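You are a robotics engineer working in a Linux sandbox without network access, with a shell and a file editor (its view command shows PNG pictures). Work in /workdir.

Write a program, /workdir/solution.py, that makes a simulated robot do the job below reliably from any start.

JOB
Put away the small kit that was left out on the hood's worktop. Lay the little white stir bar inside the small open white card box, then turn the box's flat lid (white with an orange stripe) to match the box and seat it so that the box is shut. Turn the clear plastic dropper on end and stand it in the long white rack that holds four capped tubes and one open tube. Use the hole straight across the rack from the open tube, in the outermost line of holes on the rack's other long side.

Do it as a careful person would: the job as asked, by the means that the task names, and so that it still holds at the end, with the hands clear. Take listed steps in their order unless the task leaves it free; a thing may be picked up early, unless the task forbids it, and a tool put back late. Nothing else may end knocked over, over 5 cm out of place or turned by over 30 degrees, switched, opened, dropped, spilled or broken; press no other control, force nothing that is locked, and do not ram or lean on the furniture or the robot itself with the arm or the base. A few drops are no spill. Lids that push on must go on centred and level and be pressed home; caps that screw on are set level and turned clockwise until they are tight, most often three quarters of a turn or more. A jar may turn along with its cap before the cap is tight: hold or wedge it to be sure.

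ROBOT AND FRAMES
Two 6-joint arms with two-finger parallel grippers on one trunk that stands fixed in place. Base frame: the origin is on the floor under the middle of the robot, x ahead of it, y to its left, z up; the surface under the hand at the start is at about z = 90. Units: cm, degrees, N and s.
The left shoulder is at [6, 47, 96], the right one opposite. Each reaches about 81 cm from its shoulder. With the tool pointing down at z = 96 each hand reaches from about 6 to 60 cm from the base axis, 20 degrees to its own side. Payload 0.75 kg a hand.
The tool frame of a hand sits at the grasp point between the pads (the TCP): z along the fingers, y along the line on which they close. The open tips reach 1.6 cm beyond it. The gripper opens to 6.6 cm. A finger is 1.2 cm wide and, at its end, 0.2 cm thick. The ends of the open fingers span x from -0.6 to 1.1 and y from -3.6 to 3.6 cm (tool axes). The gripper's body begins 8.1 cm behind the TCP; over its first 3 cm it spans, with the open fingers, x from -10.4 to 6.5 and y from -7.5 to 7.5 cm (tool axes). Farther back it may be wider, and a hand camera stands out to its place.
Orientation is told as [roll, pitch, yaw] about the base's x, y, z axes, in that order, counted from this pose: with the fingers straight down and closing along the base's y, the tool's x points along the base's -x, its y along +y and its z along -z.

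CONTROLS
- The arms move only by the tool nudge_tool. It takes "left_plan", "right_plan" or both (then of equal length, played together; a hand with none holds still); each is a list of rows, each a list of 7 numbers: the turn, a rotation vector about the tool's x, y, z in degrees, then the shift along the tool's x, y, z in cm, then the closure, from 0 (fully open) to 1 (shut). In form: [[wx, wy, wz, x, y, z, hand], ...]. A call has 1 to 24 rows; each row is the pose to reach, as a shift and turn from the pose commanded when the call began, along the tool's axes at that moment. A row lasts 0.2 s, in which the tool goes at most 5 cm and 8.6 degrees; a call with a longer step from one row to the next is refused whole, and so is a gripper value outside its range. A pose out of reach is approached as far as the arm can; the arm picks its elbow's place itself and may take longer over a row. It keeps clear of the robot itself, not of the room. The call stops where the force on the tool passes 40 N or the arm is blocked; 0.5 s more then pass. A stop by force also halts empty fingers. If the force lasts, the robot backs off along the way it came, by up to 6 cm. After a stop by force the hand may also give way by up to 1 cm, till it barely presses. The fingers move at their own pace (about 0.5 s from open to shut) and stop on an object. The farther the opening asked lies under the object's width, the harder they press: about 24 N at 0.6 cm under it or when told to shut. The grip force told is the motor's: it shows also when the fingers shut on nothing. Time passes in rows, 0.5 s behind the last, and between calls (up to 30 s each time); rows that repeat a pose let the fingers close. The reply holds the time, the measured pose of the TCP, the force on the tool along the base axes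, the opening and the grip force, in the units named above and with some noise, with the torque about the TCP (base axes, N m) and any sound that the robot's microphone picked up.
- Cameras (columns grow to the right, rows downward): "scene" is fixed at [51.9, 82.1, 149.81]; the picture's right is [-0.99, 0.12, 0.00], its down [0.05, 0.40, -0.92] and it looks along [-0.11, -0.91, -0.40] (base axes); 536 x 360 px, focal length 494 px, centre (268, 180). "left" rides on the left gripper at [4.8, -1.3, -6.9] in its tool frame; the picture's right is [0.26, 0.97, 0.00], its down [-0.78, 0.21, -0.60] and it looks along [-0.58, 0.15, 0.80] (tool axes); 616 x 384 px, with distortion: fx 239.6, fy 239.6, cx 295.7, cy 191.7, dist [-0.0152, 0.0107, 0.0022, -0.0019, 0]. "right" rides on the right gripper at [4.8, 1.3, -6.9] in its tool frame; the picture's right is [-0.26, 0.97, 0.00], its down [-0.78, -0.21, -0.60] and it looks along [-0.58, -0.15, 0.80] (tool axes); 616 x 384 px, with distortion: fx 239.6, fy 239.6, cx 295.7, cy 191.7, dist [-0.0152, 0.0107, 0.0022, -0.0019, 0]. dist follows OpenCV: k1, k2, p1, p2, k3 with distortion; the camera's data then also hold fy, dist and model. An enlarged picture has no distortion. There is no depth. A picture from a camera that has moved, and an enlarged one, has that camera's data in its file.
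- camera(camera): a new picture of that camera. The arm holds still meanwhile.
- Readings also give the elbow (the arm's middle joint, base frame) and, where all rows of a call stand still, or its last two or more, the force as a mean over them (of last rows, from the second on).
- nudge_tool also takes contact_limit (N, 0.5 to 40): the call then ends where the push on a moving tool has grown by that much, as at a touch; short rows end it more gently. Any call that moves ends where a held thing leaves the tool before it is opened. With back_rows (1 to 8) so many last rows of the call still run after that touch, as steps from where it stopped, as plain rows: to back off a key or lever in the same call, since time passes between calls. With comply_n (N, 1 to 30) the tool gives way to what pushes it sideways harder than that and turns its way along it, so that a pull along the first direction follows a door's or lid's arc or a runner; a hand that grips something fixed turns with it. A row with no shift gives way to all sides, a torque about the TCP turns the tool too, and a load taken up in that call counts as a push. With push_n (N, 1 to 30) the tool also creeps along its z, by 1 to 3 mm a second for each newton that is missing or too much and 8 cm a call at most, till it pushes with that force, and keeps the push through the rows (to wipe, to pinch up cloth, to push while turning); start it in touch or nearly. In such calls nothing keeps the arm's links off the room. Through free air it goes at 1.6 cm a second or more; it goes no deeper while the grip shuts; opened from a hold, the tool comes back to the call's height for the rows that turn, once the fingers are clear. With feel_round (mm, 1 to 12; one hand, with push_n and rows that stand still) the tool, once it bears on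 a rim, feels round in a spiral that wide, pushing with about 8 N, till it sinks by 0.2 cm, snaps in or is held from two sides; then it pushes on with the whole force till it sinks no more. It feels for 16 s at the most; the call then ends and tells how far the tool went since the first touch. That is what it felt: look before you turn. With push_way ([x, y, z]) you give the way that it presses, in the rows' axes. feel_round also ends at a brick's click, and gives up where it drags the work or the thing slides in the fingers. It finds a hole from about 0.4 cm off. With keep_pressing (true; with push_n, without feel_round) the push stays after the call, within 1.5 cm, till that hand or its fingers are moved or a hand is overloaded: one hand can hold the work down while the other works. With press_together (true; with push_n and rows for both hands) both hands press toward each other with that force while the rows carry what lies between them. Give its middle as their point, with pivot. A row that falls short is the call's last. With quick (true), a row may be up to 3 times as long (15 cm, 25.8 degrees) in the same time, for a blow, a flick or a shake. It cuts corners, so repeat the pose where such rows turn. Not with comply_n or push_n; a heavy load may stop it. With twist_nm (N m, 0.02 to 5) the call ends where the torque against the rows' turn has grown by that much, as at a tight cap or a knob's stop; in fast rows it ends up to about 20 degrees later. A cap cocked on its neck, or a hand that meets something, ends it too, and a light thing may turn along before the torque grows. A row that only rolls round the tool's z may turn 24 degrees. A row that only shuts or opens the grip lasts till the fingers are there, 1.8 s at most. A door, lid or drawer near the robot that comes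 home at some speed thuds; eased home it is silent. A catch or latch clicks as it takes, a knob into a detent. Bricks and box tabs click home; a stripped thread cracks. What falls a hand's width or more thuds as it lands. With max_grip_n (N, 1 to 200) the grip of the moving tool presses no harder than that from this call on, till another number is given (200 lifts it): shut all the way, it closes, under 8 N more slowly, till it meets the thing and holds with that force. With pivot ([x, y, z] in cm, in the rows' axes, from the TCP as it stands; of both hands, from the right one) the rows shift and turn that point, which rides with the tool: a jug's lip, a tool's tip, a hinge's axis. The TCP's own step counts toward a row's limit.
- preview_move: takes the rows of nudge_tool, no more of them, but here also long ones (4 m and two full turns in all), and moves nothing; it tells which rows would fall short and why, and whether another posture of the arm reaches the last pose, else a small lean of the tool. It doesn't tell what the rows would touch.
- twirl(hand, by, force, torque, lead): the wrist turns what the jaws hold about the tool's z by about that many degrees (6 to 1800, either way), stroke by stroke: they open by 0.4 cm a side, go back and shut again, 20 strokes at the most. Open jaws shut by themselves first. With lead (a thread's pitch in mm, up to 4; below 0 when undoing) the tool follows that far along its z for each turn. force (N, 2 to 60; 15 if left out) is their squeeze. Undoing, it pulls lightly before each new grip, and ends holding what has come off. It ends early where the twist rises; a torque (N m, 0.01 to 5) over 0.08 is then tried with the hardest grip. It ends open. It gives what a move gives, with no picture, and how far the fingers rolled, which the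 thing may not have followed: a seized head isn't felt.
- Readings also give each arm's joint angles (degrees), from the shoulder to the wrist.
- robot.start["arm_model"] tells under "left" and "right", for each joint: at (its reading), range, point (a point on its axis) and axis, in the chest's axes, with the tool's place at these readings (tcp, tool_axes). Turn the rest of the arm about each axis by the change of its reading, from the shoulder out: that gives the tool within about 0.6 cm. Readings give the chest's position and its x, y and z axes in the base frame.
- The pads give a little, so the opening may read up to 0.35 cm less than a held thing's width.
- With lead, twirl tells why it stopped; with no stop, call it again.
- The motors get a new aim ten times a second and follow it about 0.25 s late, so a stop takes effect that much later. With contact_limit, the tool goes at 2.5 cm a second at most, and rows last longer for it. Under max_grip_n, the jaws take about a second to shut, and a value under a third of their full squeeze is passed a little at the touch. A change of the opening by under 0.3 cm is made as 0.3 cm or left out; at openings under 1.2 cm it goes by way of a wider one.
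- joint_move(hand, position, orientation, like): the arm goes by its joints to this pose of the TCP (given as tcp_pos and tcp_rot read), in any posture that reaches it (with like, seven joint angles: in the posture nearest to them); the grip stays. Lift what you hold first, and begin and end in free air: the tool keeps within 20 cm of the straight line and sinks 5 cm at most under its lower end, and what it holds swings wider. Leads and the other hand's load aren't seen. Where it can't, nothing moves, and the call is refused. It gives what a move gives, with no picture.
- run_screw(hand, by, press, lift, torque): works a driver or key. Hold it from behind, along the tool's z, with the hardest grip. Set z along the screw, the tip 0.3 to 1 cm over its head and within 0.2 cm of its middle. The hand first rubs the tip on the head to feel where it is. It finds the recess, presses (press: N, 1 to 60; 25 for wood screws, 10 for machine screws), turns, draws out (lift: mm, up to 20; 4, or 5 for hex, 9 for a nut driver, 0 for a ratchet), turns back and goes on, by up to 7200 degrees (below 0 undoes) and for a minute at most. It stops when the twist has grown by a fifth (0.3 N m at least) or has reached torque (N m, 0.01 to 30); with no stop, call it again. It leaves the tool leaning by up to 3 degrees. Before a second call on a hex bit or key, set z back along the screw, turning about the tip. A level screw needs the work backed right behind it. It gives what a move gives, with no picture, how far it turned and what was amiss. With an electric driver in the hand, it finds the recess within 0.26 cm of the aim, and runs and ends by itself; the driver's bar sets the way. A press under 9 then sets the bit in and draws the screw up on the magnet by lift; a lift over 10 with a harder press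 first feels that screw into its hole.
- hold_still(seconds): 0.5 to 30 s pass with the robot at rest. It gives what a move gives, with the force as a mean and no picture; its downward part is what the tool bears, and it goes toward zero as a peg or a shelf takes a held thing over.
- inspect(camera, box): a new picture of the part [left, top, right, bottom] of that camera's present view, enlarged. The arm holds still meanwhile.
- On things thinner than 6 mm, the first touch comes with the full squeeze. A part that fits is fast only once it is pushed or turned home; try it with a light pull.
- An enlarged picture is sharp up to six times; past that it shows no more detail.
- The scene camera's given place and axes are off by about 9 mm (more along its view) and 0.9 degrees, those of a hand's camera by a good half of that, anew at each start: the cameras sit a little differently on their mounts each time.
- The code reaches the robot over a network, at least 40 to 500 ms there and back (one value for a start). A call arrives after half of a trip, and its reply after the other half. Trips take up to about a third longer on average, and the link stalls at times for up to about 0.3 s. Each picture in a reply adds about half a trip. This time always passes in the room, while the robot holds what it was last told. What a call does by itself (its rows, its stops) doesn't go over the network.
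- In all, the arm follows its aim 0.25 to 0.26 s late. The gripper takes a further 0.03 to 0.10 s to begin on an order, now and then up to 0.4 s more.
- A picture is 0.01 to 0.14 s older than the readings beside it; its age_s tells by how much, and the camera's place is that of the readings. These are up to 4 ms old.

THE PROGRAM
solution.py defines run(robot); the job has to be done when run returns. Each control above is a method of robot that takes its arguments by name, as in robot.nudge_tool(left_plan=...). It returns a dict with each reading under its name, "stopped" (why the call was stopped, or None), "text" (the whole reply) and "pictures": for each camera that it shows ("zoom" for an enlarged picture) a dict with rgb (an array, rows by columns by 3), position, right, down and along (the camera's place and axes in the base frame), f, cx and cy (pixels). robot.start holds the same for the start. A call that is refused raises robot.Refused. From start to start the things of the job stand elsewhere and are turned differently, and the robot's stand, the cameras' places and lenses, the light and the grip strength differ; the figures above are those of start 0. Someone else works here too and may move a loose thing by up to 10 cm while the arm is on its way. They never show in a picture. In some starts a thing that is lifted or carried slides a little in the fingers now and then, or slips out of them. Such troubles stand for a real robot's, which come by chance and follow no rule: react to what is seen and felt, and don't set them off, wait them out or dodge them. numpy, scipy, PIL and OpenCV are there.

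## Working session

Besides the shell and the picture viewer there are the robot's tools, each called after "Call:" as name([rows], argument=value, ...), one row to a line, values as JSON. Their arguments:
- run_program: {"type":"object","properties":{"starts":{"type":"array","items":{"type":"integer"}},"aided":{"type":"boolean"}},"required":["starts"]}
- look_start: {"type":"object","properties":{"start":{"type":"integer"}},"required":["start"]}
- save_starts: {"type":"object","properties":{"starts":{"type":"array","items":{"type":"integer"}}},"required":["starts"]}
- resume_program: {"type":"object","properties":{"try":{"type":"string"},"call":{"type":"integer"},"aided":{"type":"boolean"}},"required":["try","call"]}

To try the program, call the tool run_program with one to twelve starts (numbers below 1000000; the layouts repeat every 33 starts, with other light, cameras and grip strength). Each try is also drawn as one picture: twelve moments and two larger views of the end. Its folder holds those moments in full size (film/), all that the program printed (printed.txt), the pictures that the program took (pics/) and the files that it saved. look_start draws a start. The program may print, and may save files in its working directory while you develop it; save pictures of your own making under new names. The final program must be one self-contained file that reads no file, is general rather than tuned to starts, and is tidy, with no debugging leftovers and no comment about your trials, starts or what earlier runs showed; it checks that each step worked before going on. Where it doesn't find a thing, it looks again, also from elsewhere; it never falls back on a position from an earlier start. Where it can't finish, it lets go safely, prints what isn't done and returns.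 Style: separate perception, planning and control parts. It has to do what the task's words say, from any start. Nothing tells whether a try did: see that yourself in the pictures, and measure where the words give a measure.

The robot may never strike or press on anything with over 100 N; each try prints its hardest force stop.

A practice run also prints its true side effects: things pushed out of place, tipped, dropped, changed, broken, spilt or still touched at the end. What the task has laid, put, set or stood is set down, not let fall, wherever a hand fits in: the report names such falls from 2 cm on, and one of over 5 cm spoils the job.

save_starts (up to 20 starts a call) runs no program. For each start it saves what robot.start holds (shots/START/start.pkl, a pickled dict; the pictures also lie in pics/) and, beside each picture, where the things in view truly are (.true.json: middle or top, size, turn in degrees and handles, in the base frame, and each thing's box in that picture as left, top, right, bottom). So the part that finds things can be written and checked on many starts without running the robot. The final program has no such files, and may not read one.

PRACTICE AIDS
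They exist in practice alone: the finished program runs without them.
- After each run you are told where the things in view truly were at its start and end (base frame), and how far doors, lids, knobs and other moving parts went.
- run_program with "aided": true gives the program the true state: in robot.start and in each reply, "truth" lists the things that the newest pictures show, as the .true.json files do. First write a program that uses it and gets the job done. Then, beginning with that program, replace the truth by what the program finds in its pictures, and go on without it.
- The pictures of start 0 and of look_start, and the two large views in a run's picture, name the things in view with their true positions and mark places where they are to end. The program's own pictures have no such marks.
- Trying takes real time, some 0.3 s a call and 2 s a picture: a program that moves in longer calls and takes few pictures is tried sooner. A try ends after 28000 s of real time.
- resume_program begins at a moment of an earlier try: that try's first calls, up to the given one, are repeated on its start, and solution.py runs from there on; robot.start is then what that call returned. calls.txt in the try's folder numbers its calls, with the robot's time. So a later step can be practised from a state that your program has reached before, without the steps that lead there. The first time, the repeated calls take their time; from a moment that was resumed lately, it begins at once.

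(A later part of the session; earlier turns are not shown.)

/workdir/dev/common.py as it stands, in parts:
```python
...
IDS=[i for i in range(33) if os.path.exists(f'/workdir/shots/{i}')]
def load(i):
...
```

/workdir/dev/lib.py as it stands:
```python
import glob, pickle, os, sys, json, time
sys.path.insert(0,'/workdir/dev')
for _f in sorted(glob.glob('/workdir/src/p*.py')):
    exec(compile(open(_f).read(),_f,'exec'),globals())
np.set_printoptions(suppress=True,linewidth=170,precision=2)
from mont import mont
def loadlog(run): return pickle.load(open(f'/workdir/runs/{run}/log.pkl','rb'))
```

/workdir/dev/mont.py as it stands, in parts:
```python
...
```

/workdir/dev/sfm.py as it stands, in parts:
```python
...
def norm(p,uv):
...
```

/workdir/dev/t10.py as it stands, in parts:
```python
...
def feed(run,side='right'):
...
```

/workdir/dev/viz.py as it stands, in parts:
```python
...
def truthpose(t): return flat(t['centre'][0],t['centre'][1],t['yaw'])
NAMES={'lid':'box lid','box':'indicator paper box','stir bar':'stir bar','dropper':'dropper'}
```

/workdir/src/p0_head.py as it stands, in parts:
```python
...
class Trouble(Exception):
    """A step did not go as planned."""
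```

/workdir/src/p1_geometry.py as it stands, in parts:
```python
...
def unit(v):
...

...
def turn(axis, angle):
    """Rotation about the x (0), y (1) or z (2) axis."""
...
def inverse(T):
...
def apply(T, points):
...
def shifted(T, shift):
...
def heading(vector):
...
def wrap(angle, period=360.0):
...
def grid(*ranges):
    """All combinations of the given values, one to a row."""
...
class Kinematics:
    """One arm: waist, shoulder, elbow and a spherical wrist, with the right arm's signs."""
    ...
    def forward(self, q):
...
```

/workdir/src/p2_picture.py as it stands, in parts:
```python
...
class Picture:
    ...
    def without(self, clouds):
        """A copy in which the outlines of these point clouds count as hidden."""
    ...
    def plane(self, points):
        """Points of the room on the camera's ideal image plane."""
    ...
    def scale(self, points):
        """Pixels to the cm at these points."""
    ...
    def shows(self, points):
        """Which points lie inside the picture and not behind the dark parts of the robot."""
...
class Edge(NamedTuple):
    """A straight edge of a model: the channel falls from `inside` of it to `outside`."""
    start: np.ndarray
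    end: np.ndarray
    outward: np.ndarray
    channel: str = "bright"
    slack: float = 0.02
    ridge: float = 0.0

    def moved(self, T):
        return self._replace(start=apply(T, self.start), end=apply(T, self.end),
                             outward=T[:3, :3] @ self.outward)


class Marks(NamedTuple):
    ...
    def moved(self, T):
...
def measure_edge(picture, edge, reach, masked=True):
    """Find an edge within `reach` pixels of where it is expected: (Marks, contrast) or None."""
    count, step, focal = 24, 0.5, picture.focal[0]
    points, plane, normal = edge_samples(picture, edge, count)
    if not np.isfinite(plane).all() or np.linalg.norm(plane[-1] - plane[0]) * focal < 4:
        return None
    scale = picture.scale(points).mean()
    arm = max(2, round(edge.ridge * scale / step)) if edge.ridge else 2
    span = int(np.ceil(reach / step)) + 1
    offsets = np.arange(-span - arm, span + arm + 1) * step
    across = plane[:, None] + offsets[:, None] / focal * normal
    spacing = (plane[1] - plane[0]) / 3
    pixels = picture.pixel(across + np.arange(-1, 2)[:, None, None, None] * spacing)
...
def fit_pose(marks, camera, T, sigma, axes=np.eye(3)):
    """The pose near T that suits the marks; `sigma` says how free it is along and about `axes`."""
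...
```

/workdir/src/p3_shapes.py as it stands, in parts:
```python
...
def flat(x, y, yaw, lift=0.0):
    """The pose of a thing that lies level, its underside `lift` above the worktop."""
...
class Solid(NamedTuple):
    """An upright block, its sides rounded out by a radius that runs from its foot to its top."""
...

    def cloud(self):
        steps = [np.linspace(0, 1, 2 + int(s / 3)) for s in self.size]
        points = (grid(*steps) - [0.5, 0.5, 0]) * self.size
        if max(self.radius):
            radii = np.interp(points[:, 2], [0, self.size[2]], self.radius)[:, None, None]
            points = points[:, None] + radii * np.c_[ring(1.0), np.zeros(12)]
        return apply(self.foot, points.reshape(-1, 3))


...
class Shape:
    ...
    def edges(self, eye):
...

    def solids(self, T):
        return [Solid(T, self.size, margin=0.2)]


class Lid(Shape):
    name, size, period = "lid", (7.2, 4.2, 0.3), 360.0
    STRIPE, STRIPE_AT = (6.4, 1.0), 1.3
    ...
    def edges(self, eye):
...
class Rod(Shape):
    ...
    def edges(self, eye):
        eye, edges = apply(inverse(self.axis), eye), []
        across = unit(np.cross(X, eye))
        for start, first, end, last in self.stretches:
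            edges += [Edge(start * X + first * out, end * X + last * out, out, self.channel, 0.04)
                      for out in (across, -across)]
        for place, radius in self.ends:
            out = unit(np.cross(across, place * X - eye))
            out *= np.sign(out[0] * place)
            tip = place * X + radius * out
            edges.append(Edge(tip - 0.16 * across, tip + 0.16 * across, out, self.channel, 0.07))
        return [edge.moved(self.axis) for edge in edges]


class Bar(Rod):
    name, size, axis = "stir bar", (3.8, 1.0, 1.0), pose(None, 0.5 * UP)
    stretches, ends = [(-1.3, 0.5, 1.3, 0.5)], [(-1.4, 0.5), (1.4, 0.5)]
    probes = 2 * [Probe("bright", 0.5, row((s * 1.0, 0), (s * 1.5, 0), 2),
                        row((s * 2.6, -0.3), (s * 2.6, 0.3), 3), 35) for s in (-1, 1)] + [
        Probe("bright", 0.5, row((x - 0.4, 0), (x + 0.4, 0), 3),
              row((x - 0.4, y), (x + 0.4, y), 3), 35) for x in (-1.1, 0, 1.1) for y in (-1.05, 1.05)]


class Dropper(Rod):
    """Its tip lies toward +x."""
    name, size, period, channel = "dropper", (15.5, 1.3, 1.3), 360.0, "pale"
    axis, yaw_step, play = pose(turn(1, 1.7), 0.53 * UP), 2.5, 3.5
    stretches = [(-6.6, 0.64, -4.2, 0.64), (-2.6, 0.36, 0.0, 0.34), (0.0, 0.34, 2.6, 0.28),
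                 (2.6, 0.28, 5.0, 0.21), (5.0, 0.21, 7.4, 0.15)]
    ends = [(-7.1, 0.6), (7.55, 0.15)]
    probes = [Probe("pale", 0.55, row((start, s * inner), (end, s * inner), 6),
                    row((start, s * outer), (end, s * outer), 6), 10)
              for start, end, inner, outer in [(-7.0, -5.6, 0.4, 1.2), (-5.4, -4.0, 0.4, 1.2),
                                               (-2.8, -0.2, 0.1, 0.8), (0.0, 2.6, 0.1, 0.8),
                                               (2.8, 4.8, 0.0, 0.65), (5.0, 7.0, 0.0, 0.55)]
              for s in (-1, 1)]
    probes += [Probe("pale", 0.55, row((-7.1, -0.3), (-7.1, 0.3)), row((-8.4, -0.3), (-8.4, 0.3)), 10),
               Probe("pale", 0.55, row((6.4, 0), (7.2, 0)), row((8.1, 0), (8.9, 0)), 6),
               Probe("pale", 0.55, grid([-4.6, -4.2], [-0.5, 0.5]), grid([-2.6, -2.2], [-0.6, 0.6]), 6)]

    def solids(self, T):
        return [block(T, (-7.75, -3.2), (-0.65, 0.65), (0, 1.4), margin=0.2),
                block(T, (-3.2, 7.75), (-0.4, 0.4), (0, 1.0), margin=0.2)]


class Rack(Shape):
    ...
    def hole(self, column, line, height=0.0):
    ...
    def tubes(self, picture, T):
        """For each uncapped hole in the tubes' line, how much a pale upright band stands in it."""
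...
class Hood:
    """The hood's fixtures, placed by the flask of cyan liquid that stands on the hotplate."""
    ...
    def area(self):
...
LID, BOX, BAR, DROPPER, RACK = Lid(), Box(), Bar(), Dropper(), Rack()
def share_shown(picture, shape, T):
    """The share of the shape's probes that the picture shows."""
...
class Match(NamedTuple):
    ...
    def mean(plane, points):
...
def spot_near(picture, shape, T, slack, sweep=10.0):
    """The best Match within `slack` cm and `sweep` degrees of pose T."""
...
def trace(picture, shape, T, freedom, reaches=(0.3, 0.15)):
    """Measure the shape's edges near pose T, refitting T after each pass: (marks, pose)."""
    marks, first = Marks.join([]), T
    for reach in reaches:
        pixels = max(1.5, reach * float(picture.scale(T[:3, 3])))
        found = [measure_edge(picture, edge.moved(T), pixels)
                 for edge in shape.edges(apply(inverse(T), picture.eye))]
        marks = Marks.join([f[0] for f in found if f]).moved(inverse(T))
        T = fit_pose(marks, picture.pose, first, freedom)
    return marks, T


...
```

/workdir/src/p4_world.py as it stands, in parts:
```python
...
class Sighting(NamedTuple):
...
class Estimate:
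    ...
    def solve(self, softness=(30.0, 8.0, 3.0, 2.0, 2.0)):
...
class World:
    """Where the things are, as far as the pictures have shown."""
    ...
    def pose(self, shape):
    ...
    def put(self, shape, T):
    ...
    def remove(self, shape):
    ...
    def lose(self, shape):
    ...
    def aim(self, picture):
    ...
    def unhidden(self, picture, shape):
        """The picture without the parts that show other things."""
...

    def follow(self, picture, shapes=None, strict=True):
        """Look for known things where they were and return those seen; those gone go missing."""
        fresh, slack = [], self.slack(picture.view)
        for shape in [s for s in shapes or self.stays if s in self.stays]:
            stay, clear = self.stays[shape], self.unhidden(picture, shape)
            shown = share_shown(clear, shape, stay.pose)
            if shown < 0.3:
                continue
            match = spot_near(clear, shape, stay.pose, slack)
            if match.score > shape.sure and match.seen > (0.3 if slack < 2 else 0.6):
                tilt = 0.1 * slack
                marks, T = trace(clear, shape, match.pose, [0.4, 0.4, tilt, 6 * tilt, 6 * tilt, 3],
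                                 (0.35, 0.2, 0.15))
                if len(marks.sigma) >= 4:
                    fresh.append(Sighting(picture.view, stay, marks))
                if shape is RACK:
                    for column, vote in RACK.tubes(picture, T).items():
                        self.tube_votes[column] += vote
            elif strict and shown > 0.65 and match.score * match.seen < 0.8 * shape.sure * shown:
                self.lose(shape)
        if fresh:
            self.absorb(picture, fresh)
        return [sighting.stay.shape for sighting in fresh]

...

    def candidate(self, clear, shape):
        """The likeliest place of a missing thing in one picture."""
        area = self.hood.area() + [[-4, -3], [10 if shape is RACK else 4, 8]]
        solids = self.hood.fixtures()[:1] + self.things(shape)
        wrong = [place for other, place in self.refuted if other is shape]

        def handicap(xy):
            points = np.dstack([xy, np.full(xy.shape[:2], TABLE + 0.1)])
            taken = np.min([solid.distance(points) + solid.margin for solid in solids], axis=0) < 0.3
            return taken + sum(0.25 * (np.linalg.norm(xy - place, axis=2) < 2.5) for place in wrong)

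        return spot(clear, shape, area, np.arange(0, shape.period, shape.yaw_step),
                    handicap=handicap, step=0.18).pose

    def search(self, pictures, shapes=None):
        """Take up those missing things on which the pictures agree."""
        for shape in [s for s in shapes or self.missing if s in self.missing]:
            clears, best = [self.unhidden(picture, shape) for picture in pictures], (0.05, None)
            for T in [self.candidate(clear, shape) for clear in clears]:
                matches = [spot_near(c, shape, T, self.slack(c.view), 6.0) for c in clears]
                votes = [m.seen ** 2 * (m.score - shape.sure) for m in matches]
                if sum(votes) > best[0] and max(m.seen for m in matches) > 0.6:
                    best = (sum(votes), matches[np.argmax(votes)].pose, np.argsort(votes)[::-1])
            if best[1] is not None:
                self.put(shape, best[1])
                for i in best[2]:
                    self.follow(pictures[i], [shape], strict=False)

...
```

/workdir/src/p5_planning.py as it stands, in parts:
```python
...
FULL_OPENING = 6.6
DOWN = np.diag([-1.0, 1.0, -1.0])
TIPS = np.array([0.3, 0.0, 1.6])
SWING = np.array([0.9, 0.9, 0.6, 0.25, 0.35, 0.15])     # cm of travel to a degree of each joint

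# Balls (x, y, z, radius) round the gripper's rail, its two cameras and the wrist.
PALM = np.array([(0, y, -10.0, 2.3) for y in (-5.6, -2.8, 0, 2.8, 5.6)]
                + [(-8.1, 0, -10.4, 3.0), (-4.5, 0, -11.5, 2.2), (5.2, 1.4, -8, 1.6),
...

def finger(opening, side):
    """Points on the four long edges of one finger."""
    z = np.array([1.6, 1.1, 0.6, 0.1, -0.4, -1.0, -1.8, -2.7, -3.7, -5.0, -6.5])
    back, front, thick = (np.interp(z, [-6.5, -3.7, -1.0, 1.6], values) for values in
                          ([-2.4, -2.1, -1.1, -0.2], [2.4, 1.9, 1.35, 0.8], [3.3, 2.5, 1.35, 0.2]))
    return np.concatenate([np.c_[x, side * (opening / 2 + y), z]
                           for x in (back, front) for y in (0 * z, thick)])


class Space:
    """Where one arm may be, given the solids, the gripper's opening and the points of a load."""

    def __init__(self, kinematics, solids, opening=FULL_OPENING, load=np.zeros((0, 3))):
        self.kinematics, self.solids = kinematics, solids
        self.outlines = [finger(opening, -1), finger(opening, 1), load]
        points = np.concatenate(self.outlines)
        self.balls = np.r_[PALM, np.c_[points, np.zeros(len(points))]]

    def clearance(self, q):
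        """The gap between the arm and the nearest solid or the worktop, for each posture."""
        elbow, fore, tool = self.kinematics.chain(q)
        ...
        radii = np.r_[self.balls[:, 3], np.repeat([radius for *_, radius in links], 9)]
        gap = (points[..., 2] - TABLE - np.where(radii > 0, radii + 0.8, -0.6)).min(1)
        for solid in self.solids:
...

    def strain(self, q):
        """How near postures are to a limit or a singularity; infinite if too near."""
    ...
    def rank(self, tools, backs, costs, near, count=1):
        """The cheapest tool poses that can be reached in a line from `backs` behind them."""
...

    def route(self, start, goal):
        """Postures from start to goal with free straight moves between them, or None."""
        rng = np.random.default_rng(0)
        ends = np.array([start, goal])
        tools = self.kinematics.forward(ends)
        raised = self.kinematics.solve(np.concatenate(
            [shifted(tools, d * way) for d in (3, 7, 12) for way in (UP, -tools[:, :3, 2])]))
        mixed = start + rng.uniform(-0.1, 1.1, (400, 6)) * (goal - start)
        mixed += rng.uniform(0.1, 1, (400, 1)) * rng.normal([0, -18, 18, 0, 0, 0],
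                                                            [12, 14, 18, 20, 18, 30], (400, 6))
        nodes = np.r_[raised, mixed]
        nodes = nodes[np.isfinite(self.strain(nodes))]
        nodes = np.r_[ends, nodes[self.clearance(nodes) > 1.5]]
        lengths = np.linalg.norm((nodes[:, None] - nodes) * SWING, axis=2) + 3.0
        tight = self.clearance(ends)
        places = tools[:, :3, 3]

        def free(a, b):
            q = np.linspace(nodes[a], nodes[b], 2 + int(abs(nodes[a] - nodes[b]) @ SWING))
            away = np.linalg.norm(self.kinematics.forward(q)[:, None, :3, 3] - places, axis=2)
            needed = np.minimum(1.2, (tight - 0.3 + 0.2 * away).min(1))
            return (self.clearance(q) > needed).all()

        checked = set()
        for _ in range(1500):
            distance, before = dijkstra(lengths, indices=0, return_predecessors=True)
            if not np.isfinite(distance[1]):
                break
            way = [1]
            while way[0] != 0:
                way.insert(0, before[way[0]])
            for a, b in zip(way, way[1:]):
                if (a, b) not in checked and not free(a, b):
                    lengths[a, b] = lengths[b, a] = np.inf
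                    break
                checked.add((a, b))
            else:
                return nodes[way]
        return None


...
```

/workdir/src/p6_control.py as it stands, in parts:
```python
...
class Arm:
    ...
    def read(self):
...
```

```bash
cd /workdir && python - <<'E'
p='src/p3_shapes.py'; s=open(p).read()
s=s.replace('''        for start, first, end, last in self.stretches:
            edges += [Edge(start * X + first * out, end * X + last * out, out, self.channel, 0.04)
''','''        for start, end, radius in self.stretches:
            edges += [Edge(start * X + radius * out, end * X + radius * out, out, self.channel, 0.04)
''')
s=s.replace('''            edges.append(Edge(tip - 0.16 * across, tip + 0.16 * across, out, self.channel, 0.07))''',
'''            half = max(0.1, 0.35 * radius) * across
            edges.append(Edge(tip - half, tip + half, out, self.channel, 0.08, reach=2.0))''')
s=s.replace("[(-1.3, 0.5, 1.3, 0.5)]","[(-1.3, 1.3, 0.5)]")
s=s.replace('''    stretches = [(-6.6, 0.64, -4.2, 0.64), (-2.6, 0.36, 0.0, 0.34), (0.0, 0.34, 2.6, 0.28),
                 (2.6, 0.28, 5.0, 0.21), (5.0, 0.21, 7.4, 0.15)]''','''    stretches = [(-6.6, -4.2, 0.64), (-2.6, 0.0, 0.35), (0.0, 1.8, 0.32), (1.8, 3.6, 0.28),
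                 (3.6, 5.4, 0.23), (5.4, 7.2, 0.18)]''')
s=s.replace("measure_edge(picture, edge.moved(T), pixels)","measure_edge(picture, edge.moved(T), pixels * edge.reach)")
open(p,'w').write(s)
p='src/p2_picture.py'; s=open(p).read()
s=s.replace("    ridge: float = 0.0\n","    ridge: float = 0.0\n    reach: float = 1.0\n")
s=s.replace("np.linalg.norm(plane[-1] - plane[0]) * focal < 4:","np.linalg.norm(plane[-1] - plane[0]) * focal < 1:")
open(p,'w').write(s)
E
cd dev; python -c "
from t10 import *
feed('006_start8'); feed('006_start32','left')"
```

```text
cam 13.0s [] NEW ['lid', 'rack', 'box', 'dropper', 'stir bar'] LOST [] [ 0.3 -0.2 -0.1] [   0.3   -0.2 -179.8] [-0.7 -1.1  5.2] [ 0.4 -0.4  0.2]
ins 0.2s ['rack'] NEW [] LOST [] [ 0.3 -0.2 -0.2] [   0.3   -0.3 -179.8] [-0.7 -1.1  5.2] [ 0.3 -0.4  0.2]
cam 0.3s ['lid', 'rack', 'box', 'dropper', 'stir bar'] NEW [] LOST [] [ 0.3 -0.2 -0.1] [   0.3   -0.2 -179.8] [ 0.1 -0.8  0.9] [ 0.3 -0.3  0.1]
ins 0.2s ['rack'] NEW [] LOST [] [ 0.2 -0.2 -0.1] [   0.3   -0.2 -179.8] [ 0.1 -0.7  0.9] [ 0.3 -0.3  0.1]
cam 0.3s ['lid', 'rack', 'box', 'dropper'] NEW [] LOST [] [ 0.3 -0.1 -0.1] [   0.4   -0.1 -179.8] [ 0.3 -0.4  0.6] [ 0.4 -0.2  0.1]
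ins 0.2s ['lid', 'box'] NEW [] LOST [] [ 0.4 -0.1 -0.1] [   0.4   -0.1 -179.8] [ 0.3 -0.4  0.6] [ 0.4 -0.2  0.1]
cam 0.2s ['rack', 'box'] NEW [] LOST [] [ 0.3 -0.1 -0.1] [   0.4   -0.1 -179.7] [ 0.3 -0.4  0.7] [ 0.4 -0.2  0.2]
ins 0.2s ['box'] NEW [] LOST [] [ 0.3 -0.1 -0.1] [   0.4   -0.1 -179.7] [ 0.3 -0.4  0.7] [ 0.4 -0.2  0.2]
cam 0.3s ['rack', 'box', 'dropper', 'stir bar'] NEW [] LOST [] [ 0.4 -0.1 -0.1] [   0.4   -0.1 -179.7] [ 0.3 -0.3  0.5] [ 0.4 -0.2  0.2]
ins 0.2s ['stir bar'] NEW [] LOST [] [ 0.4 -0.1 -0.1] [   0.4   -0.1 -179.7] [ 0.3 -0.3  0.5] [ 0.4 -0.2  0.2]
cam 0.2s ['lid', 'box', 'dropper'] NEW [] LOST [] [ 0.4 -0.1 -0. ] [   0.4   -0.1 -179.6] [ 0.3 -0.3  0.5] [ 0.4 -0.2  0.2]
ins 0.2s ['dropper'] NEW [] LOST [] [ 0.4 -0.1 -0. ] [   0.4   -0.1 -179.6] [ 0.3 -0.3  0.3] [ 0.4 -0.2  0.2]
cam 13.2s [] NEW ['lid', 'rack', 'box', 'dropper', 'stir bar'] LOST [] [0.6 0.8 0.5] [   0.7    0.8 -179.3] [ 0.7 -1.8  8. ] [0.8 0.7 0.6]
ins 0.2s ['rack'] NEW [] LOST [] [0.6 0.8 0.5] [   0.7    0.8 -179.3] [ 0.7 -1.8  8. ] [0.8 0.7 0.6]
cam 0.2s ['rack', 'dropper', 'stir bar'] NEW [] LOST [] [0.6 0.9 0.6] [   0.7    0.9 -179.2] [ 0.5 -1.8  1.8] [0.8 0.6 0.6]
ins 0.2s ['rack'] NEW [] LOST [] [0.6 0.9 0.6] [   0.7    0.9 -179.2] [ 0.5 -1.8  1.7] [0.8 0.6 0.7]
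cam 0.3s ['lid', 'rack', 'box', 'dropper'] NEW ['dropper'] LOST [] [0.5 0.8 0.7] [   0.6    0.8 -179. ] [0.8 0.6 0.7] [0.8 0.8 0.9]
ins 0.2s ['lid'] NEW [] LOST [] [0.5 0.8 0.7] [   0.7    0.8 -179. ] [0.8 0.6 0.6] [0.8 0.8 1. ]
cam 0.3s ['rack', 'box', 'dropper'] NEW [] LOST [] [0.4 0.8 0.8] [   0.5    0.8 -179. ] [0.6 0.6 0.5] [0.6 0.7 1.3]
ins 0.2s ['box'] NEW [] LOST [] [0.4 0.8 0.8] [   0.5    0.8 -179. ] [0.6 0.6 0.5] [0.6 0.7 1.3]
cam 0.2s ['stir bar'] NEW [] LOST [] [0.4 0.8 0.8] [   0.6    0.8 -178.9] [0.7 0.6 0.6] [0.7 0.7 1.3]
ins 0.2s ['stir bar'] NEW [] LOST [] [0.4 0.8 0.8] [   0.6    0.8 -178.9] [0.7 0.6 0.7] [0.7 0.7 1.4]
cam 0.3s ['rack', 'box', 'stir bar', 'dropper'] NEW [] LOST [] [0.4 0.8 0.8] [   0.5    0.8 -179. ] [0.7 0.6 0.7] [0.6 0.7 1.3]
ins 0.2s ['box', 'dropper'] NEW [] LOST [] [0.4 0.8 0.8] [   0.5    0.8 -178.9] [0.7 0.6 0.7] [0.6 0.7 1.3]
```

```bash
cd /workdir && python - <<'E'
p='src/p4_world.py'; s=open(p).read()
a=s.index('    def follow(self, picture'); b=s.index('    def candidate(self')
s=s[:a]+'''    def follow(self, picture, shapes=None, trusted=True):
        """Look for known things where they were, and return those that are seen.

        A trusted picture with a good view of a thing's place also tells that it has moved or gone.
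        """
        fresh, movable, slack = [], [], self.slack(picture.view)
        for shape in [s for s in shapes or self.stays if s in self.stays]:
            stay, clear = self.stays[shape], self.unhidden(picture, shape)
            shown = share_shown(clear, shape, stay.pose)
            if shown < 0.3:
                continue
            match = spot_near(clear, shape, stay.pose, slack)
            if match.score > shape.sure and match.seen > (0.3 if slack < 2 else 0.6):
                tilt = 0.1 * slack
                marks, T = trace(clear, shape, match.pose, [0.4, 0.4, tilt, 6 * tilt, 6 * tilt, 3],
                                 (0.35, 0.2, 0.15))
                fresh += [Sighting(picture.view, stay, marks)] if len(marks.sigma) >= 4 else []
                movable += [stay] if trusted and match.seen > 0.65 else []
                for column, vote in RACK.tubes(picture, T).items() if shape is RACK else []:
                    self.tube_votes[column] += vote
            elif trusted and shown > 0.65 and match.score * match.seen < 0.8 * shape.sure * shown:
                self.lose(shape)
        return [s.stay.shape for s in self.absorb(picture, fresh, movable)] if fresh else []

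    def absorb(self, picture, fresh, movable):
        """Add sightings to the estimate. One that stands apart starts a new stay, or is left out."""
        old, kept = self.estimate.sightings, []
        self.estimate.sightings = old + fresh
        self.estimate.solve()
        self.aim(picture)
        for view, stay, marks in fresh:
            own, corners = fit_pose(marks, picture.pose, stay.pose, self.LEVEL), stay.shape.corners()
            apart = np.linalg.norm(apply(own, corners) - apply(stay.pose, corners), axis=1).max()
            if apart < 0.15 + 3.0 / picture.scale(own[:3, 3]):
                kept.append(Sighting(view, stay, marks))
            elif stay in movable:
                self.put(stay.shape, own)
                kept.append(Sighting(view, self.stays[stay.shape], marks))
        self.estimate.sightings = old + kept
        self.estimate.solve((3.0, 2.0, 2.0))
        self.aim(picture)
        return kept

'''+s[b:]
s=s.replace("strict=False)","trusted=False)")
open(p,'w').write(s)
E
cd dev; python -c "
from t10 import *
feed('006_start8'); feed('006_start32','left')" | cut -c1-200
```

```text
cam 12.4s [] NEW ['lid', 'rack', 'box', 'dropper', 'stir bar'] LOST [] [ 0.3 -0.2 -0.2] [   0.3   -0.2 -179.8] [ 0.4 -0.5 -0.9] [ 0.4 -0.4  0.2]
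ins 0.2s ['rack'] NEW [] LOST [] [ 0.3 -0.2 -0.2] [   0.3   -0.3 -179.8] [ 0.4 -0.5 -0.9] [ 0.3 -0.4  0.2]
cam 0.2s ['lid', 'rack', 'box', 'dropper', 'stir bar'] NEW [] LOST [] [ 0.3 -0.2 -0.2] [   0.4   -0.2 -179.9] [ 0.3 -0.4 -0.4] [ 0.3 -0.3  0.1]
ins 0.1s ['rack'] NEW [] LOST [] [ 0.3 -0.2 -0.2] [   0.4   -0.2 -179.9] [ 0.3 -0.4 -0.4] [ 0.3 -0.3  0.1]
cam 0.2s ['lid', 'rack', 'box', 'dropper'] NEW [] LOST [] [ 0.4 -0.1 -0.2] [   0.4   -0.2 -179.8] [ 0.4 -0.4 -0.4] [ 0.4 -0.3  0.1]
ins 0.2s ['lid', 'box'] NEW [] LOST [] [ 0.4 -0.1 -0.2] [   0.4   -0.2 -179.8] [ 0.4 -0.4 -0.4] [ 0.4 -0.2  0.1]
cam 0.2s ['rack', 'box'] NEW [] LOST [] [ 0.4 -0.1 -0.1] [   0.4   -0.2 -179.8] [ 0.4 -0.4 -0.4] [ 0.4 -0.2  0.1]
ins 0.1s ['box'] NEW [] LOST [] [ 0.4 -0.1 -0.1] [   0.4   -0.2 -179.7] [ 0.4 -0.4 -0.4] [ 0.4 -0.2  0.1]
cam 0.2s ['rack', 'box', 'dropper', 'stir bar'] NEW [] LOST [] [ 0.4 -0.1 -0.1] [   0.4   -0.1 -179.7] [ 0.4 -0.3 -0.3] [ 0.4 -0.2  0.1]
ins 0.2s ['stir bar'] NEW [] LOST [] [ 0.4 -0.1 -0.1] [   0.4   -0.1 -179.7] [ 0.4 -0.3 -0.3] [ 0.4 -0.2  0.1]
cam 0.2s ['lid', 'box', 'dropper'] NEW [] LOST [] [ 0.4 -0.1 -0.1] [   0.4   -0.1 -179.7] [ 0.4 -0.3 -0.3] [ 0.4 -0.2  0.2]
ins 0.2s ['dropper'] NEW [] LOST [] [ 0.4 -0.1 -0.1] [   0.4   -0.2 -179.7] [ 0.4 -0.3 -0.2] [ 0.4 -0.2  0.2]
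cam 10.6s [] NEW ['lid', 'rack', 'box', 'dropper', 'stir bar'] LOST [] [0.6 0.8 0.5] [   0.7    0.8 -179.3] [0.8 0.7 0.8] [0.8 0.7 0.6]
ins 0.2s ['rack'] NEW [] LOST [] [0.6 0.8 0.5] [   0.7    0.8 -179.3] [0.8 0.7 0.8] [0.8 0.7 0.6]
cam 0.2s ['rack', 'dropper', 'stir bar'] NEW [] LOST [] [0.6 0.8 0.6] [   0.7    0.8 -179.3] [0.8 0.7 0.9] [0.8 0.6 0.5]
ins 0.2s ['rack'] NEW [] LOST [] [0.6 0.8 0.5] [   0.7    0.8 -179.3] [0.8 0.7 0.9] [0.8 0.6 0.5]
cam 0.2s ['lid', 'rack', 'box', 'dropper'] NEW [] LOST [] [0.6 0.8 0.6] [   0.7    0.8 -179.1] [0.7 0.7 1. ] [0.8 0.6 0.5]
ins 0.1s ['lid'] NEW [] LOST [] [0.6 0.8 0.6] [   0.7    0.8 -179.1] [0.7 0.7 1. ] [0.8 0.6 0.5]
cam 0.2s ['rack', 'box', 'dropper'] NEW [] LOST [] [0.4 0.8 0.7] [   0.5    0.8 -179.1] [0.6 0.7 1.1] [0.6 0.6 0.4]
ins 0.1s ['box'] NEW [] LOST [] [0.4 0.8 0.7] [   0.5    0.8 -179.1] [0.6 0.7 1.1] [0.6 0.6 0.4]
cam 0.1s ['stir bar'] NEW [] LOST [] [0.5 0.8 0.7] [   0.6    0.8 -179. ] [0.6 0.7 1.1] [0.7 0.6 0.5]
ins 0.2s ['stir bar'] NEW [] LOST [] [0.4 0.7 0.7] [   0.5    0.8 -179. ] [0.6 0.7 1.2] [0.7 0.6 0.6]
cam 0.2s ['rack', 'box', 'dropper', 'stir bar'] NEW [] LOST [] [0.4 0.7 0.7] [   0.5    0.8 -179. ] [0.6 0.7 1.2] [0.6 0.6 0.6]
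ins 0.2s ['box', 'dropper'] NEW [] LOST [] [0.4 0.7 0.7] [   0.5    0.8 -179. ] [0.6 0.7 1.2] [0.6 0.6 0.6]
```

```bash
cd /workdir && python - <<'E'
p='src/p5_planning.py'; s=open(p).read()
s=s.replace('''def finger(opening, side):
    """Points on the four long edges of one finger."""
    z = np.array([1.6, 1.1, 0.6, 0.1, -0.4, -1.0, -1.8, -2.7, -3.7, -5.0, -6.5])
''','''def finger(opening, side, z=(1.6, 1.1, 0.6, 0.1, -0.4, -1.0, -1.8, -2.7, -3.7, -5.0, -6.5)):
    """Points on the four long edges of one finger."""
    z = np.asarray(z)
''')
s=s.replace('''    """Where one arm may be, given the solids, the gripper's opening and the points of a load."""

    def __init__(self, kinematics, solids, opening=FULL_OPENING, load=np.zeros((0, 3))):
        self.kinematics, self.solids = kinematics, solids
''','''    """Where one arm may be, given the solids, the gripper's opening and the points of a load.

    With `touching`, the fingers may come down to the worktop.
    """

    def __init__(self, kinematics, solids, opening=FULL_OPENING, load=np.zeros((0, 3)), touching=False):
        self.kinematics, self.solids, self.touching = kinematics, solids, touching
''')
s=s.replace("np.where(radii > 0, radii + 0.8, -0.6)).min(1)","np.where(radii > 0, radii + 0.6, -self.touching)).min(1)")
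s=s.replace("-self.touching","-1.0 * self.touching")
a=s.index('    def route(self')
s=s[:a]+'''    def route(self, start, goal):
        """Postures from start to goal with free straight moves between them, or None."""
        ends = np.array([start, goal])
        tools = self.kinematics.forward(ends)
        raised = self.kinematics.solve(np.concatenate(
            [shifted(tools, d * way) for d in (2, 4, 8, 13) for way in (UP, -tools[:, :3, 2])]))
        folded = np.array([[waist, *fold, roll] for waist in np.linspace(start[0], goal[0], 3)
                           for fold in (FOLDED, HALF_FOLDED) for roll in ends[:, 5]])
        rng = np.random.default_rng(0)
        mixed = start + rng.uniform(-0.1, 1.1, (900, 6)) * (goal - start)
        mixed += rng.uniform(0.1, 1, (900, 1)) * rng.normal([0, -18, 18, 0, 0, 0],
                                                            [12, 14, 18, 20, 18, 30], (900, 6))
        for extra in (raised, np.r_[raised, folded, mixed[:60]], np.r_[raised, folded, mixed[60:300]],
                      np.r_[raised, folded, mixed[300:]]):
            extra = extra[np.isfinite(self.strain(extra))]
            way = self.connect(np.r_[ends, extra[self.clearance(extra) > self.GAP]])
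            if way is not None:
                return way
        return None

    def connect(self, nodes):
        """The shortest free way through the nodes from the first to the second, or None."""
        lengths = np.linalg.norm((nodes[:, None] - nodes) * SWING, axis=2)
        lengths = lengths * (1 + lengths / 150) + 6.0
        tight, places = self.clearance(nodes[:2]), self.kinematics.forward(nodes[:2])[:, :3, 3]

        def free(a, b):
            q = np.linspace(nodes[a], nodes[b], 2 + int(abs(nodes[a] - nodes[b]) @ SWING))
            away = np.linalg.norm(self.kinematics.forward(q)[:, None, :3, 3] - places, axis=2)
            needed = np.minimum(self.GAP, (tight - 0.3 + 0.15 * away).min(1))
            return all((self.clearance(q[::step]) > needed[::step]).all() for step in (7, 1))

        checked = set()
        for _ in range(500):
            distance, before = dijkstra(lengths, indices=0, return_predecessors=True)
            if not np.isfinite(distance[1]):
                break
            way = [1]
            while way[0] != 0:
                way.insert(0, before[way[0]])
            for a, b in zip(way, way[1:]):
                if (a, b) not in checked and not free(a, b):
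                    lengths[a, b] = lengths[b, a] = np.inf
                    break
                checked.add((a, b))
            else:
                return nodes[way]
        return None


def best_look(space, lens, tools, costs, points, near):
    """The posture, among these tool poses, from which the hand camera best sees the points."""
    lens = lens.without(space.outlines)
    lens.free = cv2.erode(lens.free, np.ones((15, 15)), borderValue=0)
    hidden = 1 - lens.shows(apply(inverse(tools), points)).mean(1)
    eyes, centre = apply(tools, lens.eye[None])[:, 0], points.mean(0)
    sight = np.linspace(eyes, centre + 0 * eyes, 10, axis=1)[:, :-2]
    blocked = np.min([s.distance(sight).min(1) + s.margin for s in space.solids], axis=0) < 0.5
    slant = np.degrees(np.arccos(unit(eyes - centre)[:, 2]))
    found = space.rank(tools, -1.2 * UP, costs + 10 * hidden + 5 * blocked + (slant / 35) ** 2, near)
    if not found:
        raise Trouble("no place to look from can be reached")
    return space.kinematics.solve(tools[found[0][1]])


def plan_look(space, lens, points, near, distance, avoid=()):
    """A posture for a look at the points from about that distance, unlike those to avoid."""
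    centre = points.mean(0)
    outward = heading(centre - space.kinematics.shoulder)
    swing, lean, spin, ahead, aside, scale = grid(
        [-30, 0, 30], [0, 12, 24, 36, 48], np.arange(-150, 151, 30), [-0.15, -0.35],
        [-0.6, -0.1, 0.4], [0.8, 1.0, 1.3]).T
    rotation = turn(2, outward + swing) @ turn(1, -lean) @ turn(2, spin) @ DOWN
    target = lens.eye + distance * scale[:, None] * unit(np.c_[ahead, aside, np.ones_like(ahead)])
    tools = pose(rotation, centre - (rotation @ target[..., None])[..., 0])
    wrists, costs = space.kinematics.solve(tools)[:, 3:], 3 * np.log(scale) ** 2
    for other in avoid:
        costs = costs + 1.5 * np.exp(-(np.linalg.norm(wrists - other[3:], axis=1) / 40) ** 2)
    return best_look(space, lens, tools, costs, points, near)


def plan_hover(space, lens, points, goal):
    """A posture close to the tool pose `goal`, and turned like it, for a last look at the points."""
    ahead, aside, back, rise = grid([-7, -5, -3, -1.5, 0, 1.5], [-4, -2, -1, 0, 1, 2, 4],
                                    [0, 3, 6, 9], [1.5, 3, 4.5, 7]).T
    shifts = np.c_[ahead, aside, -back] @ goal[:3, :3].T + rise[:, None] * UP
    return best_look(space, lens, shifted(goal, shifts), 0.3 * np.linalg.norm(shifts, axis=1), points,
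                     space.kinematics.solve(goal))


class Grasp:
    """The ways to pinch a thing across its length, with the fingertips down at its underside.

    The tool leans along the thing (with its camera uppermost where positive) and rolls round it.
    """

    def __init__(self, width, opening, force, height, spins, leans, rolls, alongs, cost):
        self.width, self.opening, self.force = width, opening, force
        spin, lean, roll, along = grid(spins, leans, rolls, alongs).T
        rotation = turn(2, spin) @ turn(0, roll) @ turn(1, lean) @ DOWN
        grips = pose(rotation, np.c_[along, 0 * along, height + 0 * along]) @ pose(None, -TIPS)
        lowest = apply(grips, np.r_[finger(opening, -1), finger(opening, 1)])[..., 2].min(1)
        depth = lowest / -rotation[:, 2, 2]
        usable = (roll == 0) | (depth > 0.15)
        self.grips = shifted(grips, depth[:, None] * rotation[:, :, 2])[usable]
        self.costs = (cost(lean, along) + (roll / 12) ** 2)[usable]


GRASPS = {
    BAR: Grasp(1.0, 2.3, 8.0, 0.5, [0, 180], np.arange(-40, 41, 8), [-12, -6, 0, 6, 12], [0.0],
               lambda lean, along: (lean / 45) ** 2),
    LID: Grasp(4.2, 5.5, 6.0, 0.15, [0, 180], np.arange(-36, 37, 6), [0], [-1.6, -0.8, 0, 0.8, 1.6],
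               lambda lean, along: ((lean - 8) / 35) ** 2 + (along / 1.5) ** 2),
    DROPPER: Grasp(0.6, 1.9, 7.0, 0.5, [0, 180], np.arange(-36, 37, 6), [-12, -6, 0, 6, 12],
                   [-1.2, 0.2, 1.3], lambda lean, along: 0.15 * abs(along - 1.3)),
}


def into_box(box, grips):
    """Tool poses, and their costs, that hold the bar as low in the box as the fingers fit."""
    yaw, pitch, roll = grid([-20, 0, 20, 160, 180, 200], [-12, 0, 12], np.arange(-36, 37, 6)).T
    goals = pose(turn(2, yaw) @ turn(1, pitch) @ turn(0, roll)) @ inverse(BAR.axis)
    tools = goals @ grips[:, None]
    steps = np.arange(1.6, -2.0, -0.2)
    points = apply(tools, np.concatenate([finger(BAR.size[1] + 0.5, side, steps) for side in (-1, 1)]))
    outside = (abs(points[..., :2]) > np.array(BOX.size[:2]) / 2 - BOX.WALL - 0.22).any(-1)
    needed = (np.where(outside, BOX.size[2] + 0.1, BOX.WALL + 0.1) - points[..., 2]).max(-1)
    resting = BOX.WALL + BAR.size[2] / 2
    height = np.maximum(needed, resting + 0.15 + 1.5 * abs(np.sin(np.radians(pitch))))
    costs = 2 * (height - resting) ** 2 + (wrap(yaw, 180) / 30) ** 2 + (pitch / 20) ** 2
    return box @ shifted(tools, height[..., None] * UP), np.where(height - resting < 1.8, costs, np.inf)


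def onto_box(box, grips):
    """Tool poses that hold the lid on the box: level, or at need leaning on one side of the rim."""
    yaw, pitch, roll = grid([0, 180], [-6, 0, 6], np.arange(-18, 19, 3)).T
    pivot = np.c_[np.sign(pitch) * BOX.size[0] / 2, -np.sign(roll) * BOX.size[1] / 2, 0 * yaw]
    goals = (pose(turn(2, yaw), BOX.size[2] * UP) @ pose(turn(1, pitch) @ turn(0, roll), pivot)
             @ pose(None, -pivot))
    tools = box @ goals @ grips[:, None]
    return tools, np.broadcast_to(0.45 * abs(roll) + 0.6 * abs(pitch), tools.shape[:2])


def into_rack(hole, grips):
    """Tool poses that hold the dropper upright, tip down, on the floor of the hole."""
    upright = pose(turn(2, np.arange(0, 360, 6)) @ turn(1, 90), hole + DROPPER.TIP * UP)
    tools = upright @ inverse(DROPPER.axis) @ grips[:, None]
    dip, camera_below = np.degrees(np.arcsin(-tools[..., 2, 2])), tools[..., 2, 0] < 0
    return tools, np.where(camera_below & (dip > 5), ((dip - 40) / 15) ** 2, np.inf)


def free_spots(shape, hood, solids):
    """Level poses on the worktop where the thing lies well clear of all else, and their costs."""
    (x0, y0), (x1, y1) = hood.area()
    spots = flat(*grid(np.arange(x0 + 3, x1, 3), np.arange(y0 + 3, y1 - 6, 3), np.arange(0, 360, 15)).T)
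    points = apply(spots, shape.cloud())
    gap = np.min([solid.distance(points).min(1) for solid in solids], axis=0)
    return spots[gap > 2.0], 0.4 * np.maximum(4.5 - gap[gap > 2.0], 0)


def onto_table(spots, costs, grips):
    tools = spots @ grips[:, None]
    return tools, np.broadcast_to(costs, tools.shape[:2])


def plan_transfer(pick_space, place_space, sources, source_costs, grasp, places, rise, near, count=1):
    """The cheapest ways to take a thing from one of these poses to a place: (cost, source, grip)."""
    tools, costs = places(grasp.grips)
    costs = costs + place_space.strain(place_space.kinematics.solve(tools))
    picks = sources[:, None] @ grasp.grips
    found = pick_space.rank(picks.reshape(-1, 4, 4), APPROACH * -picks[..., :3, 2].reshape(-1, 3),
                            (source_costs[:, None] + grasp.costs + costs.min(1)).ravel(), near,
                            60 * count)
    ways, extra = [], {}
    for cost, i in found:
        source, grip = divmod(i, len(grasp.grips))
        if len(ways) >= count and cost > ways[count - 1][0]:
            break
        if grip not in extra:
            own, own_costs = places(grasp.grips[[grip]])
            best = place_space.rank(own[0], rise * UP, own_costs[0], near)
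            extra[grip] = best[0][0] - costs[grip].min() if best else np.inf
        if np.isfinite(extra[grip]):
            ways = sorted(ways + [(cost + extra[grip], source, grip)])
    return ways[:count]
'''
s=s.replace('''    def __init__(self, kinematics, solids, opening=FULL''','''    GAP = 1.3

    def __init__(self, kinematics, solids, opening=FULL''').replace('''    """

    GAP''','''    """
    GAP''')
s=s.replace('''
# Balls (x''','''FOLDED, HALF_FOLDED = (-45, 115, 0, 110), (-22, 102, 0, 100)
APPROACH = 3.5

# Balls (x''')
open(p,'w').write(s)

p='src/p3_shapes.py'; s=open(p).read()
s=s.replace('''    def solids(self, T):
        return [Solid(T, self.size, margin=0.2)]
''','''    def solids(self, T):
        return [Solid(T, self.size, margin=0.2)]

    def cloud(self):
        return np.concatenate([solid.cloud(1.2) for solid in self.solids(np.eye(4))])
''')
s=s.replace('''    def cloud(self):
        steps = [np.linspace(0, 1, 2 + int(s / 3)) for s in self.size]''','''    def cloud(self, spacing=3.0):
        steps = [np.linspace(0, 1, 2 + int(s / spacing)) for s in self.size]''')
s=s.replace('''    ends = [(-7.1, 0.6), (7.55, 0.15)]
''','''    ends, TIP = [(-7.1, 0.6), (7.55, 0.15)], 7.7
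''')
open(p,'w').write(s)
E
cd dev; cat > t13.py <<'E'
# offline: plan all transfers on all layouts from the truth
from viz import *
from common import load, IDS
from functools import partial
def desc(G):
    z=G[:3,2]; x=G[:3,0]
    return f"lean{np.degrees(np.arcsin(x[2])):4.0f} roll{np.degrees(np.arcsin(G[2,1])):4.0f}"
for i in ([int(a) for a in sys.argv[1:]] or IDS):
    s,T,off=load(i); side='right' if off[1]<30 else 'left'; K=Kinematics(s,side)
    W=World(None,Hood(flat(50.1+off[0],-36.4+off[1],0),0)); RK=flat(68.1+off[0],-15.7+off[1],-92); W.put(RACK,RK)
    for sh in (LID,BOX,BAR,DROPPER): W.put(sh,truthpose(T[NAMES[sh.name]]) if NAMES[sh.name] in T else flat(43+off[0],-5+off[1],-90))
    near=np.array([45,20,60,0,80,0.]); out=f'{i:2d}'; t0=time.time(); hole=apply(RK,RACK.hole(6,0,.5))
    for sh,tg,pl,rise in ((BAR,BOX,partial(into_box,W.pose(BOX)),3),(LID,BOX,partial(onto_box,W.pose(BOX)),2),(DROPPER,None,partial(into_rack,hole),6.5)):
        g=GRASPS[sh]; ps=Space(K,W.solids(sh),g.opening,touching=True); qs=Space(K,W.solids(sh,tg),g.width+.8,touching=True)
        w=plan_transfer(ps,qs,W.pose(sh)[None],np.zeros(1),g,pl,rise,near)
        if w:
            G=g.grips[w[0][2]]; t,c=pl(G[None]); b=qs.rank(t[0],rise*UP,c[0],near)[0][1]; P=t[0,b]@inverse(G)
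            out+=f' | {w[0][0]:4.1f} {desc(G)} x{apply(G,TIPS)[0]:4.1f}'
            if sh is BAR: out+=f' drop {apply(P,.5*UP)[2]-90.8:.1f}'
            if sh is LID: out+=f' tilt {np.degrees(np.arccos(P[2,2])):2.0f} flip {abs(wrap(heading(P[:,0])-heading(W.pose(BOX)[:,0])))>90:d}'
            if sh is DROPPER: out+=f' az {heading(t[0,b][:,2]):3.0f} q {K.solve(t[0,b]).round(0)}'
        else: out+=' | none'
        if sh is DROPPER and (not w or w[0][0]>6):
            sp,sc=free_spots(sh,W.hood,W.solids(sh)); ws=plan_transfer(ps,qs,sp,sc,g,pl,rise,near,40); idx=[a[1] for a in ws]
            w=plan_transfer(ps,ps,W.pose(sh)[None],np.zeros(1),g,partial(onto_table,sp[idx],np.array([a[0] for a in ws])),3,near)
            out+=f' STAGE {len(sp)} {ws[0][0]:.1f}-{ws[-1][0]:.1f} '+(f'{w[0][0]:.1f} {desc(g.grips[w[0][2]])}' if w else 'NONE')
        W.remove(sh)
    print(out,f'{time.time()-t0:.0f}s')
E
python t13.py
```

```text
 0 |  3.1 lean   0 roll   6 x 0.0 drop 1.2 |  0.3 lean   6 roll   0 x-0.0 tilt  0 flip 1 |  8.4 lean   6 roll -12 x 1.3 az -18 q [ 43.  48.  65. -94.  61. 112.] STAGE 634 0.3-0.4 1.6 lean  -6 roll -12 3s
 1 |  3.2 lean   0 roll  -6 x 0.0 drop 1.2 |  0.5 lean -12 roll   0 x-0.0 tilt  0 flip 0 |  0.6 lean  30 roll   0 x 1.4 az  -6 q [ 46.  38.  67. -61.  50.  83.] 1s
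 2 |  3.9 lean  24 roll  -6 x-0.1 drop 1.2 |  0.2 lean   6 roll   0 x-0.0 tilt  0 flip 1 |  0.7 lean  30 roll   0 x 1.4 az -18 q [ 44.  37.  69. -62.  58.  89.] 1s
 3 | none |  0.2 lean   6 roll   0 x-0.0 tilt  0 flip 0 |  0.4 lean  36 roll   0 x 1.4 az -12 q [ 42.  34.  70. -53.  53.  79.] 1s
 4 |  3.4 lean  -8 roll  -6 x-0.0 drop 1.2 |  1.1 lean  24 roll   0 x 0.8 tilt  0 flip 1 | none STAGE 606 1.4-2.3 NONE 3s
 5 |  3.5 lean  -8 roll  -6 x-0.0 drop 1.2 |  1.6 lean -30 roll   0 x 0.1 tilt  0 flip 0 |  8.0 lean   6 roll -12 x 1.3 az   6 q [  52.   49.   62. -100.   47.  112.] STAGE 594 1.0-2.0 NONE 3s
 6 |  3.1 lean   0 roll   6 x 0.0 drop 1.2 |  0.3 lean   6 roll   0 x-0.0 tilt  0 flip 1 |  8.5 lean   6 roll -12 x 1.3 az -18 q [ 43.  48.  65. -94.  61. 112.] STAGE 505 0.3-0.5 2.1 lean   0 roll -12 4s
 7 |  3.1 lean   0 roll  -6 x 0.0 drop 1.2 |  0.2 lean  12 roll   0 x-0.0 tilt  0 flip 1 |  0.4 lean  36 roll   0 x 1.4 az   6 q [ 34.  35.  68. -40.  35.  53.] 1s
 8 | none | 14.4 lean  36 roll   0 x 0.9 tilt 19 flip 1 | none STAGE 433 0.6-0.9 2.8 lean -12 roll -12 4s
 9 |  6.5 lean  -8 roll -12 x-0.0 drop 1.4 |  1.2 lean  30 roll   0 x 0.1 tilt  0 flip 1 | none STAGE 498 0.7-1.3 5.9 lean -12 roll -12 4s
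10 |  3.5 lean  -8 roll -12 x 0.0 drop 1.1 |  7.8 lean -30 roll   0 x-0.7 tilt  7 flip 1 |  1.0 lean  30 roll   0 x 0.3 az  24 q [ 45.  41.  59. -39.  29.  47.] 1s
11 |  3.2 lean   0 roll   6 x 0.0 drop 1.2 |  0.2 lean   6 roll   0 x-0.0 tilt  0 flip 0 | none STAGE 491 0.3-0.5 1.2 lean -12 roll   6 4s
12 |  4.8 lean -16 roll  -6 x-0.1 drop 1.3 |  0.7 lean  30 roll   0 x 0.1 tilt  0 flip 1 | none STAGE 459 1.0-1.6 NONE 3s
13 |  3.2 lean   0 roll  -6 x 0.0 drop 1.2 | none |  0.6 lean  30 roll   0 x 1.4 az -18 q [ 44.  37.  69. -62.  58.  89.] 0s
14 | none |  1.6 lean -30 roll   0 x 0.1 tilt  0 flip 1 |  1.0 lean  30 roll   0 x 0.3 az  24 q [ 45.  41.  59. -39.  29.  47.] 0s
15 |  3.1 lean   0 roll  -6 x 0.0 drop 1.2 |  0.7 lean -18 roll   0 x 0.0 tilt  0 flip 0 | none STAGE 602 0.4-0.8 NONE 5s
16 |  3.1 lean   0 roll   6 x 0.0 drop 1.2 |  0.2 lean   6 roll   0 x-0.0 tilt  0 flip 0 |  0.7 lean  30 roll   0 x 1.4 az  -0 q [ 36.  36.  70. -58.  36.  74.] 1s
17 |  3.3 lean   0 roll   6 x 0.0 drop 1.2 |  0.2 lean   6 roll   0 x-0.0 tilt  0 flip 1 |  4.6 lean  12 roll -12 x 1.3 az -24 q [ 40.  43.  69. -86.  61. 108.] 1s
18 |  3.4 lean  -8 roll  -6 x 0.0 drop 1.2 |  1.4 lean  30 roll   0 x-0.7 tilt  0 flip 1 | none STAGE 771 0.7-1.2 NONE 5s
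19 |  3.2 lean   0 roll   6 x 0.0 drop 1.2 |  0.2 lean  12 roll   0 x-0.0 tilt  0 flip 0 |  0.7 lean  30 roll   0 x 1.4 az  -0 q [ 36.  36.  70. -58.  36.  74.] 1s
20 |  3.1 lean   0 roll  -6 x 0.0 drop 1.2 |  0.2 lean   6 roll   0 x-0.0 tilt  0 flip 1 |  3.0 lean  18 roll  -6 x 1.4 az -12 q [ 41.  42.  68. -80.  50.  99.] 1s
21 |  4.6 lean -24 roll  -6 x 0.1 drop 1.4 |  0.7 lean  30 roll   0 x 0.1 tilt  0 flip 1 | none STAGE 615 1.2-1.5 NONE 3s
22 |  3.5 lean -16 roll  -6 x-0.1 drop 1.1 | 14.5 lean  24 roll   0 x 0.0 tilt 16 flip 0 |  1.7 lean  30 roll   0 x 0.3 az  24 q [ 45.  41.  59. -39.  29.  47.] 1s
23 |  3.1 lean   0 roll  -6 x 0.0 drop 1.2 |  0.3 lean  12 roll   0 x-0.0 tilt  0 flip 0 |  3.4 lean  12 roll   0 x 1.4 az -18 q [ 50.  47.  62. -83.  65. 105.] 1s
24 |  4.3 lean  16 roll  -6 x-0.1 drop 1.3 | none |  5.7 lean   6 roll   6 x 1.3 az -18 q [ 43.  48.  65. -94.  61. 112.] 1s
25 |  3.4 lean  -8 roll   6 x 0.0 drop 1.2 | none |  1.2 lean  24 roll   0 x 1.4 az -18 q [ 45.  37.  72. -71.  58.  98.] 1s
26 |  6.0 lean   8 roll   0 x-0.1 drop 1.7 |  4.8 lean  12 roll   0 x 0.8 tilt  6 flip 1 |  1.2 lean  30 roll   6 x 0.3 az   0 q [ 36.  35.  69. -56.  37.  71.] 4s
27 |  3.4 lean  -8 roll  -6 x-0.0 drop 1.2 |  1.0 lean  30 roll   0 x 0.1 tilt  0 flip 0 | none STAGE 632 1.0-1.6 1.6 lean -24 roll  -6 4s
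29 |  3.9 lean -16 roll  -6 x-0.1 drop 1.3 |  1.4 lean -30 roll   0 x 0.1 tilt  0 flip 1 | none STAGE 516 0.8-1.3 NONE 3s
30 |  3.1 lean   0 roll  -6 x 0.0 drop 1.2 |  0.4 lean  18 roll   0 x 0.0 tilt  0 flip 1 | none STAGE 713 0.4-0.6 0.9 lean -24 roll   0 4s
31 |  3.9 lean -16 roll  -6 x-0.1 drop 1.3 | none | none STAGE 761 0.6-0.9 NONE 5s
32 |  3.8 lean  16 roll   6 x-0.1 drop 1.1 |  0.6 lean  12 roll   0 x 0.0 tilt  0 flip 0 |  0.5 lean  36 roll   0 x 1.4 az -72 q [  8.  32.  74. -55.  73.  97.] 1s
```

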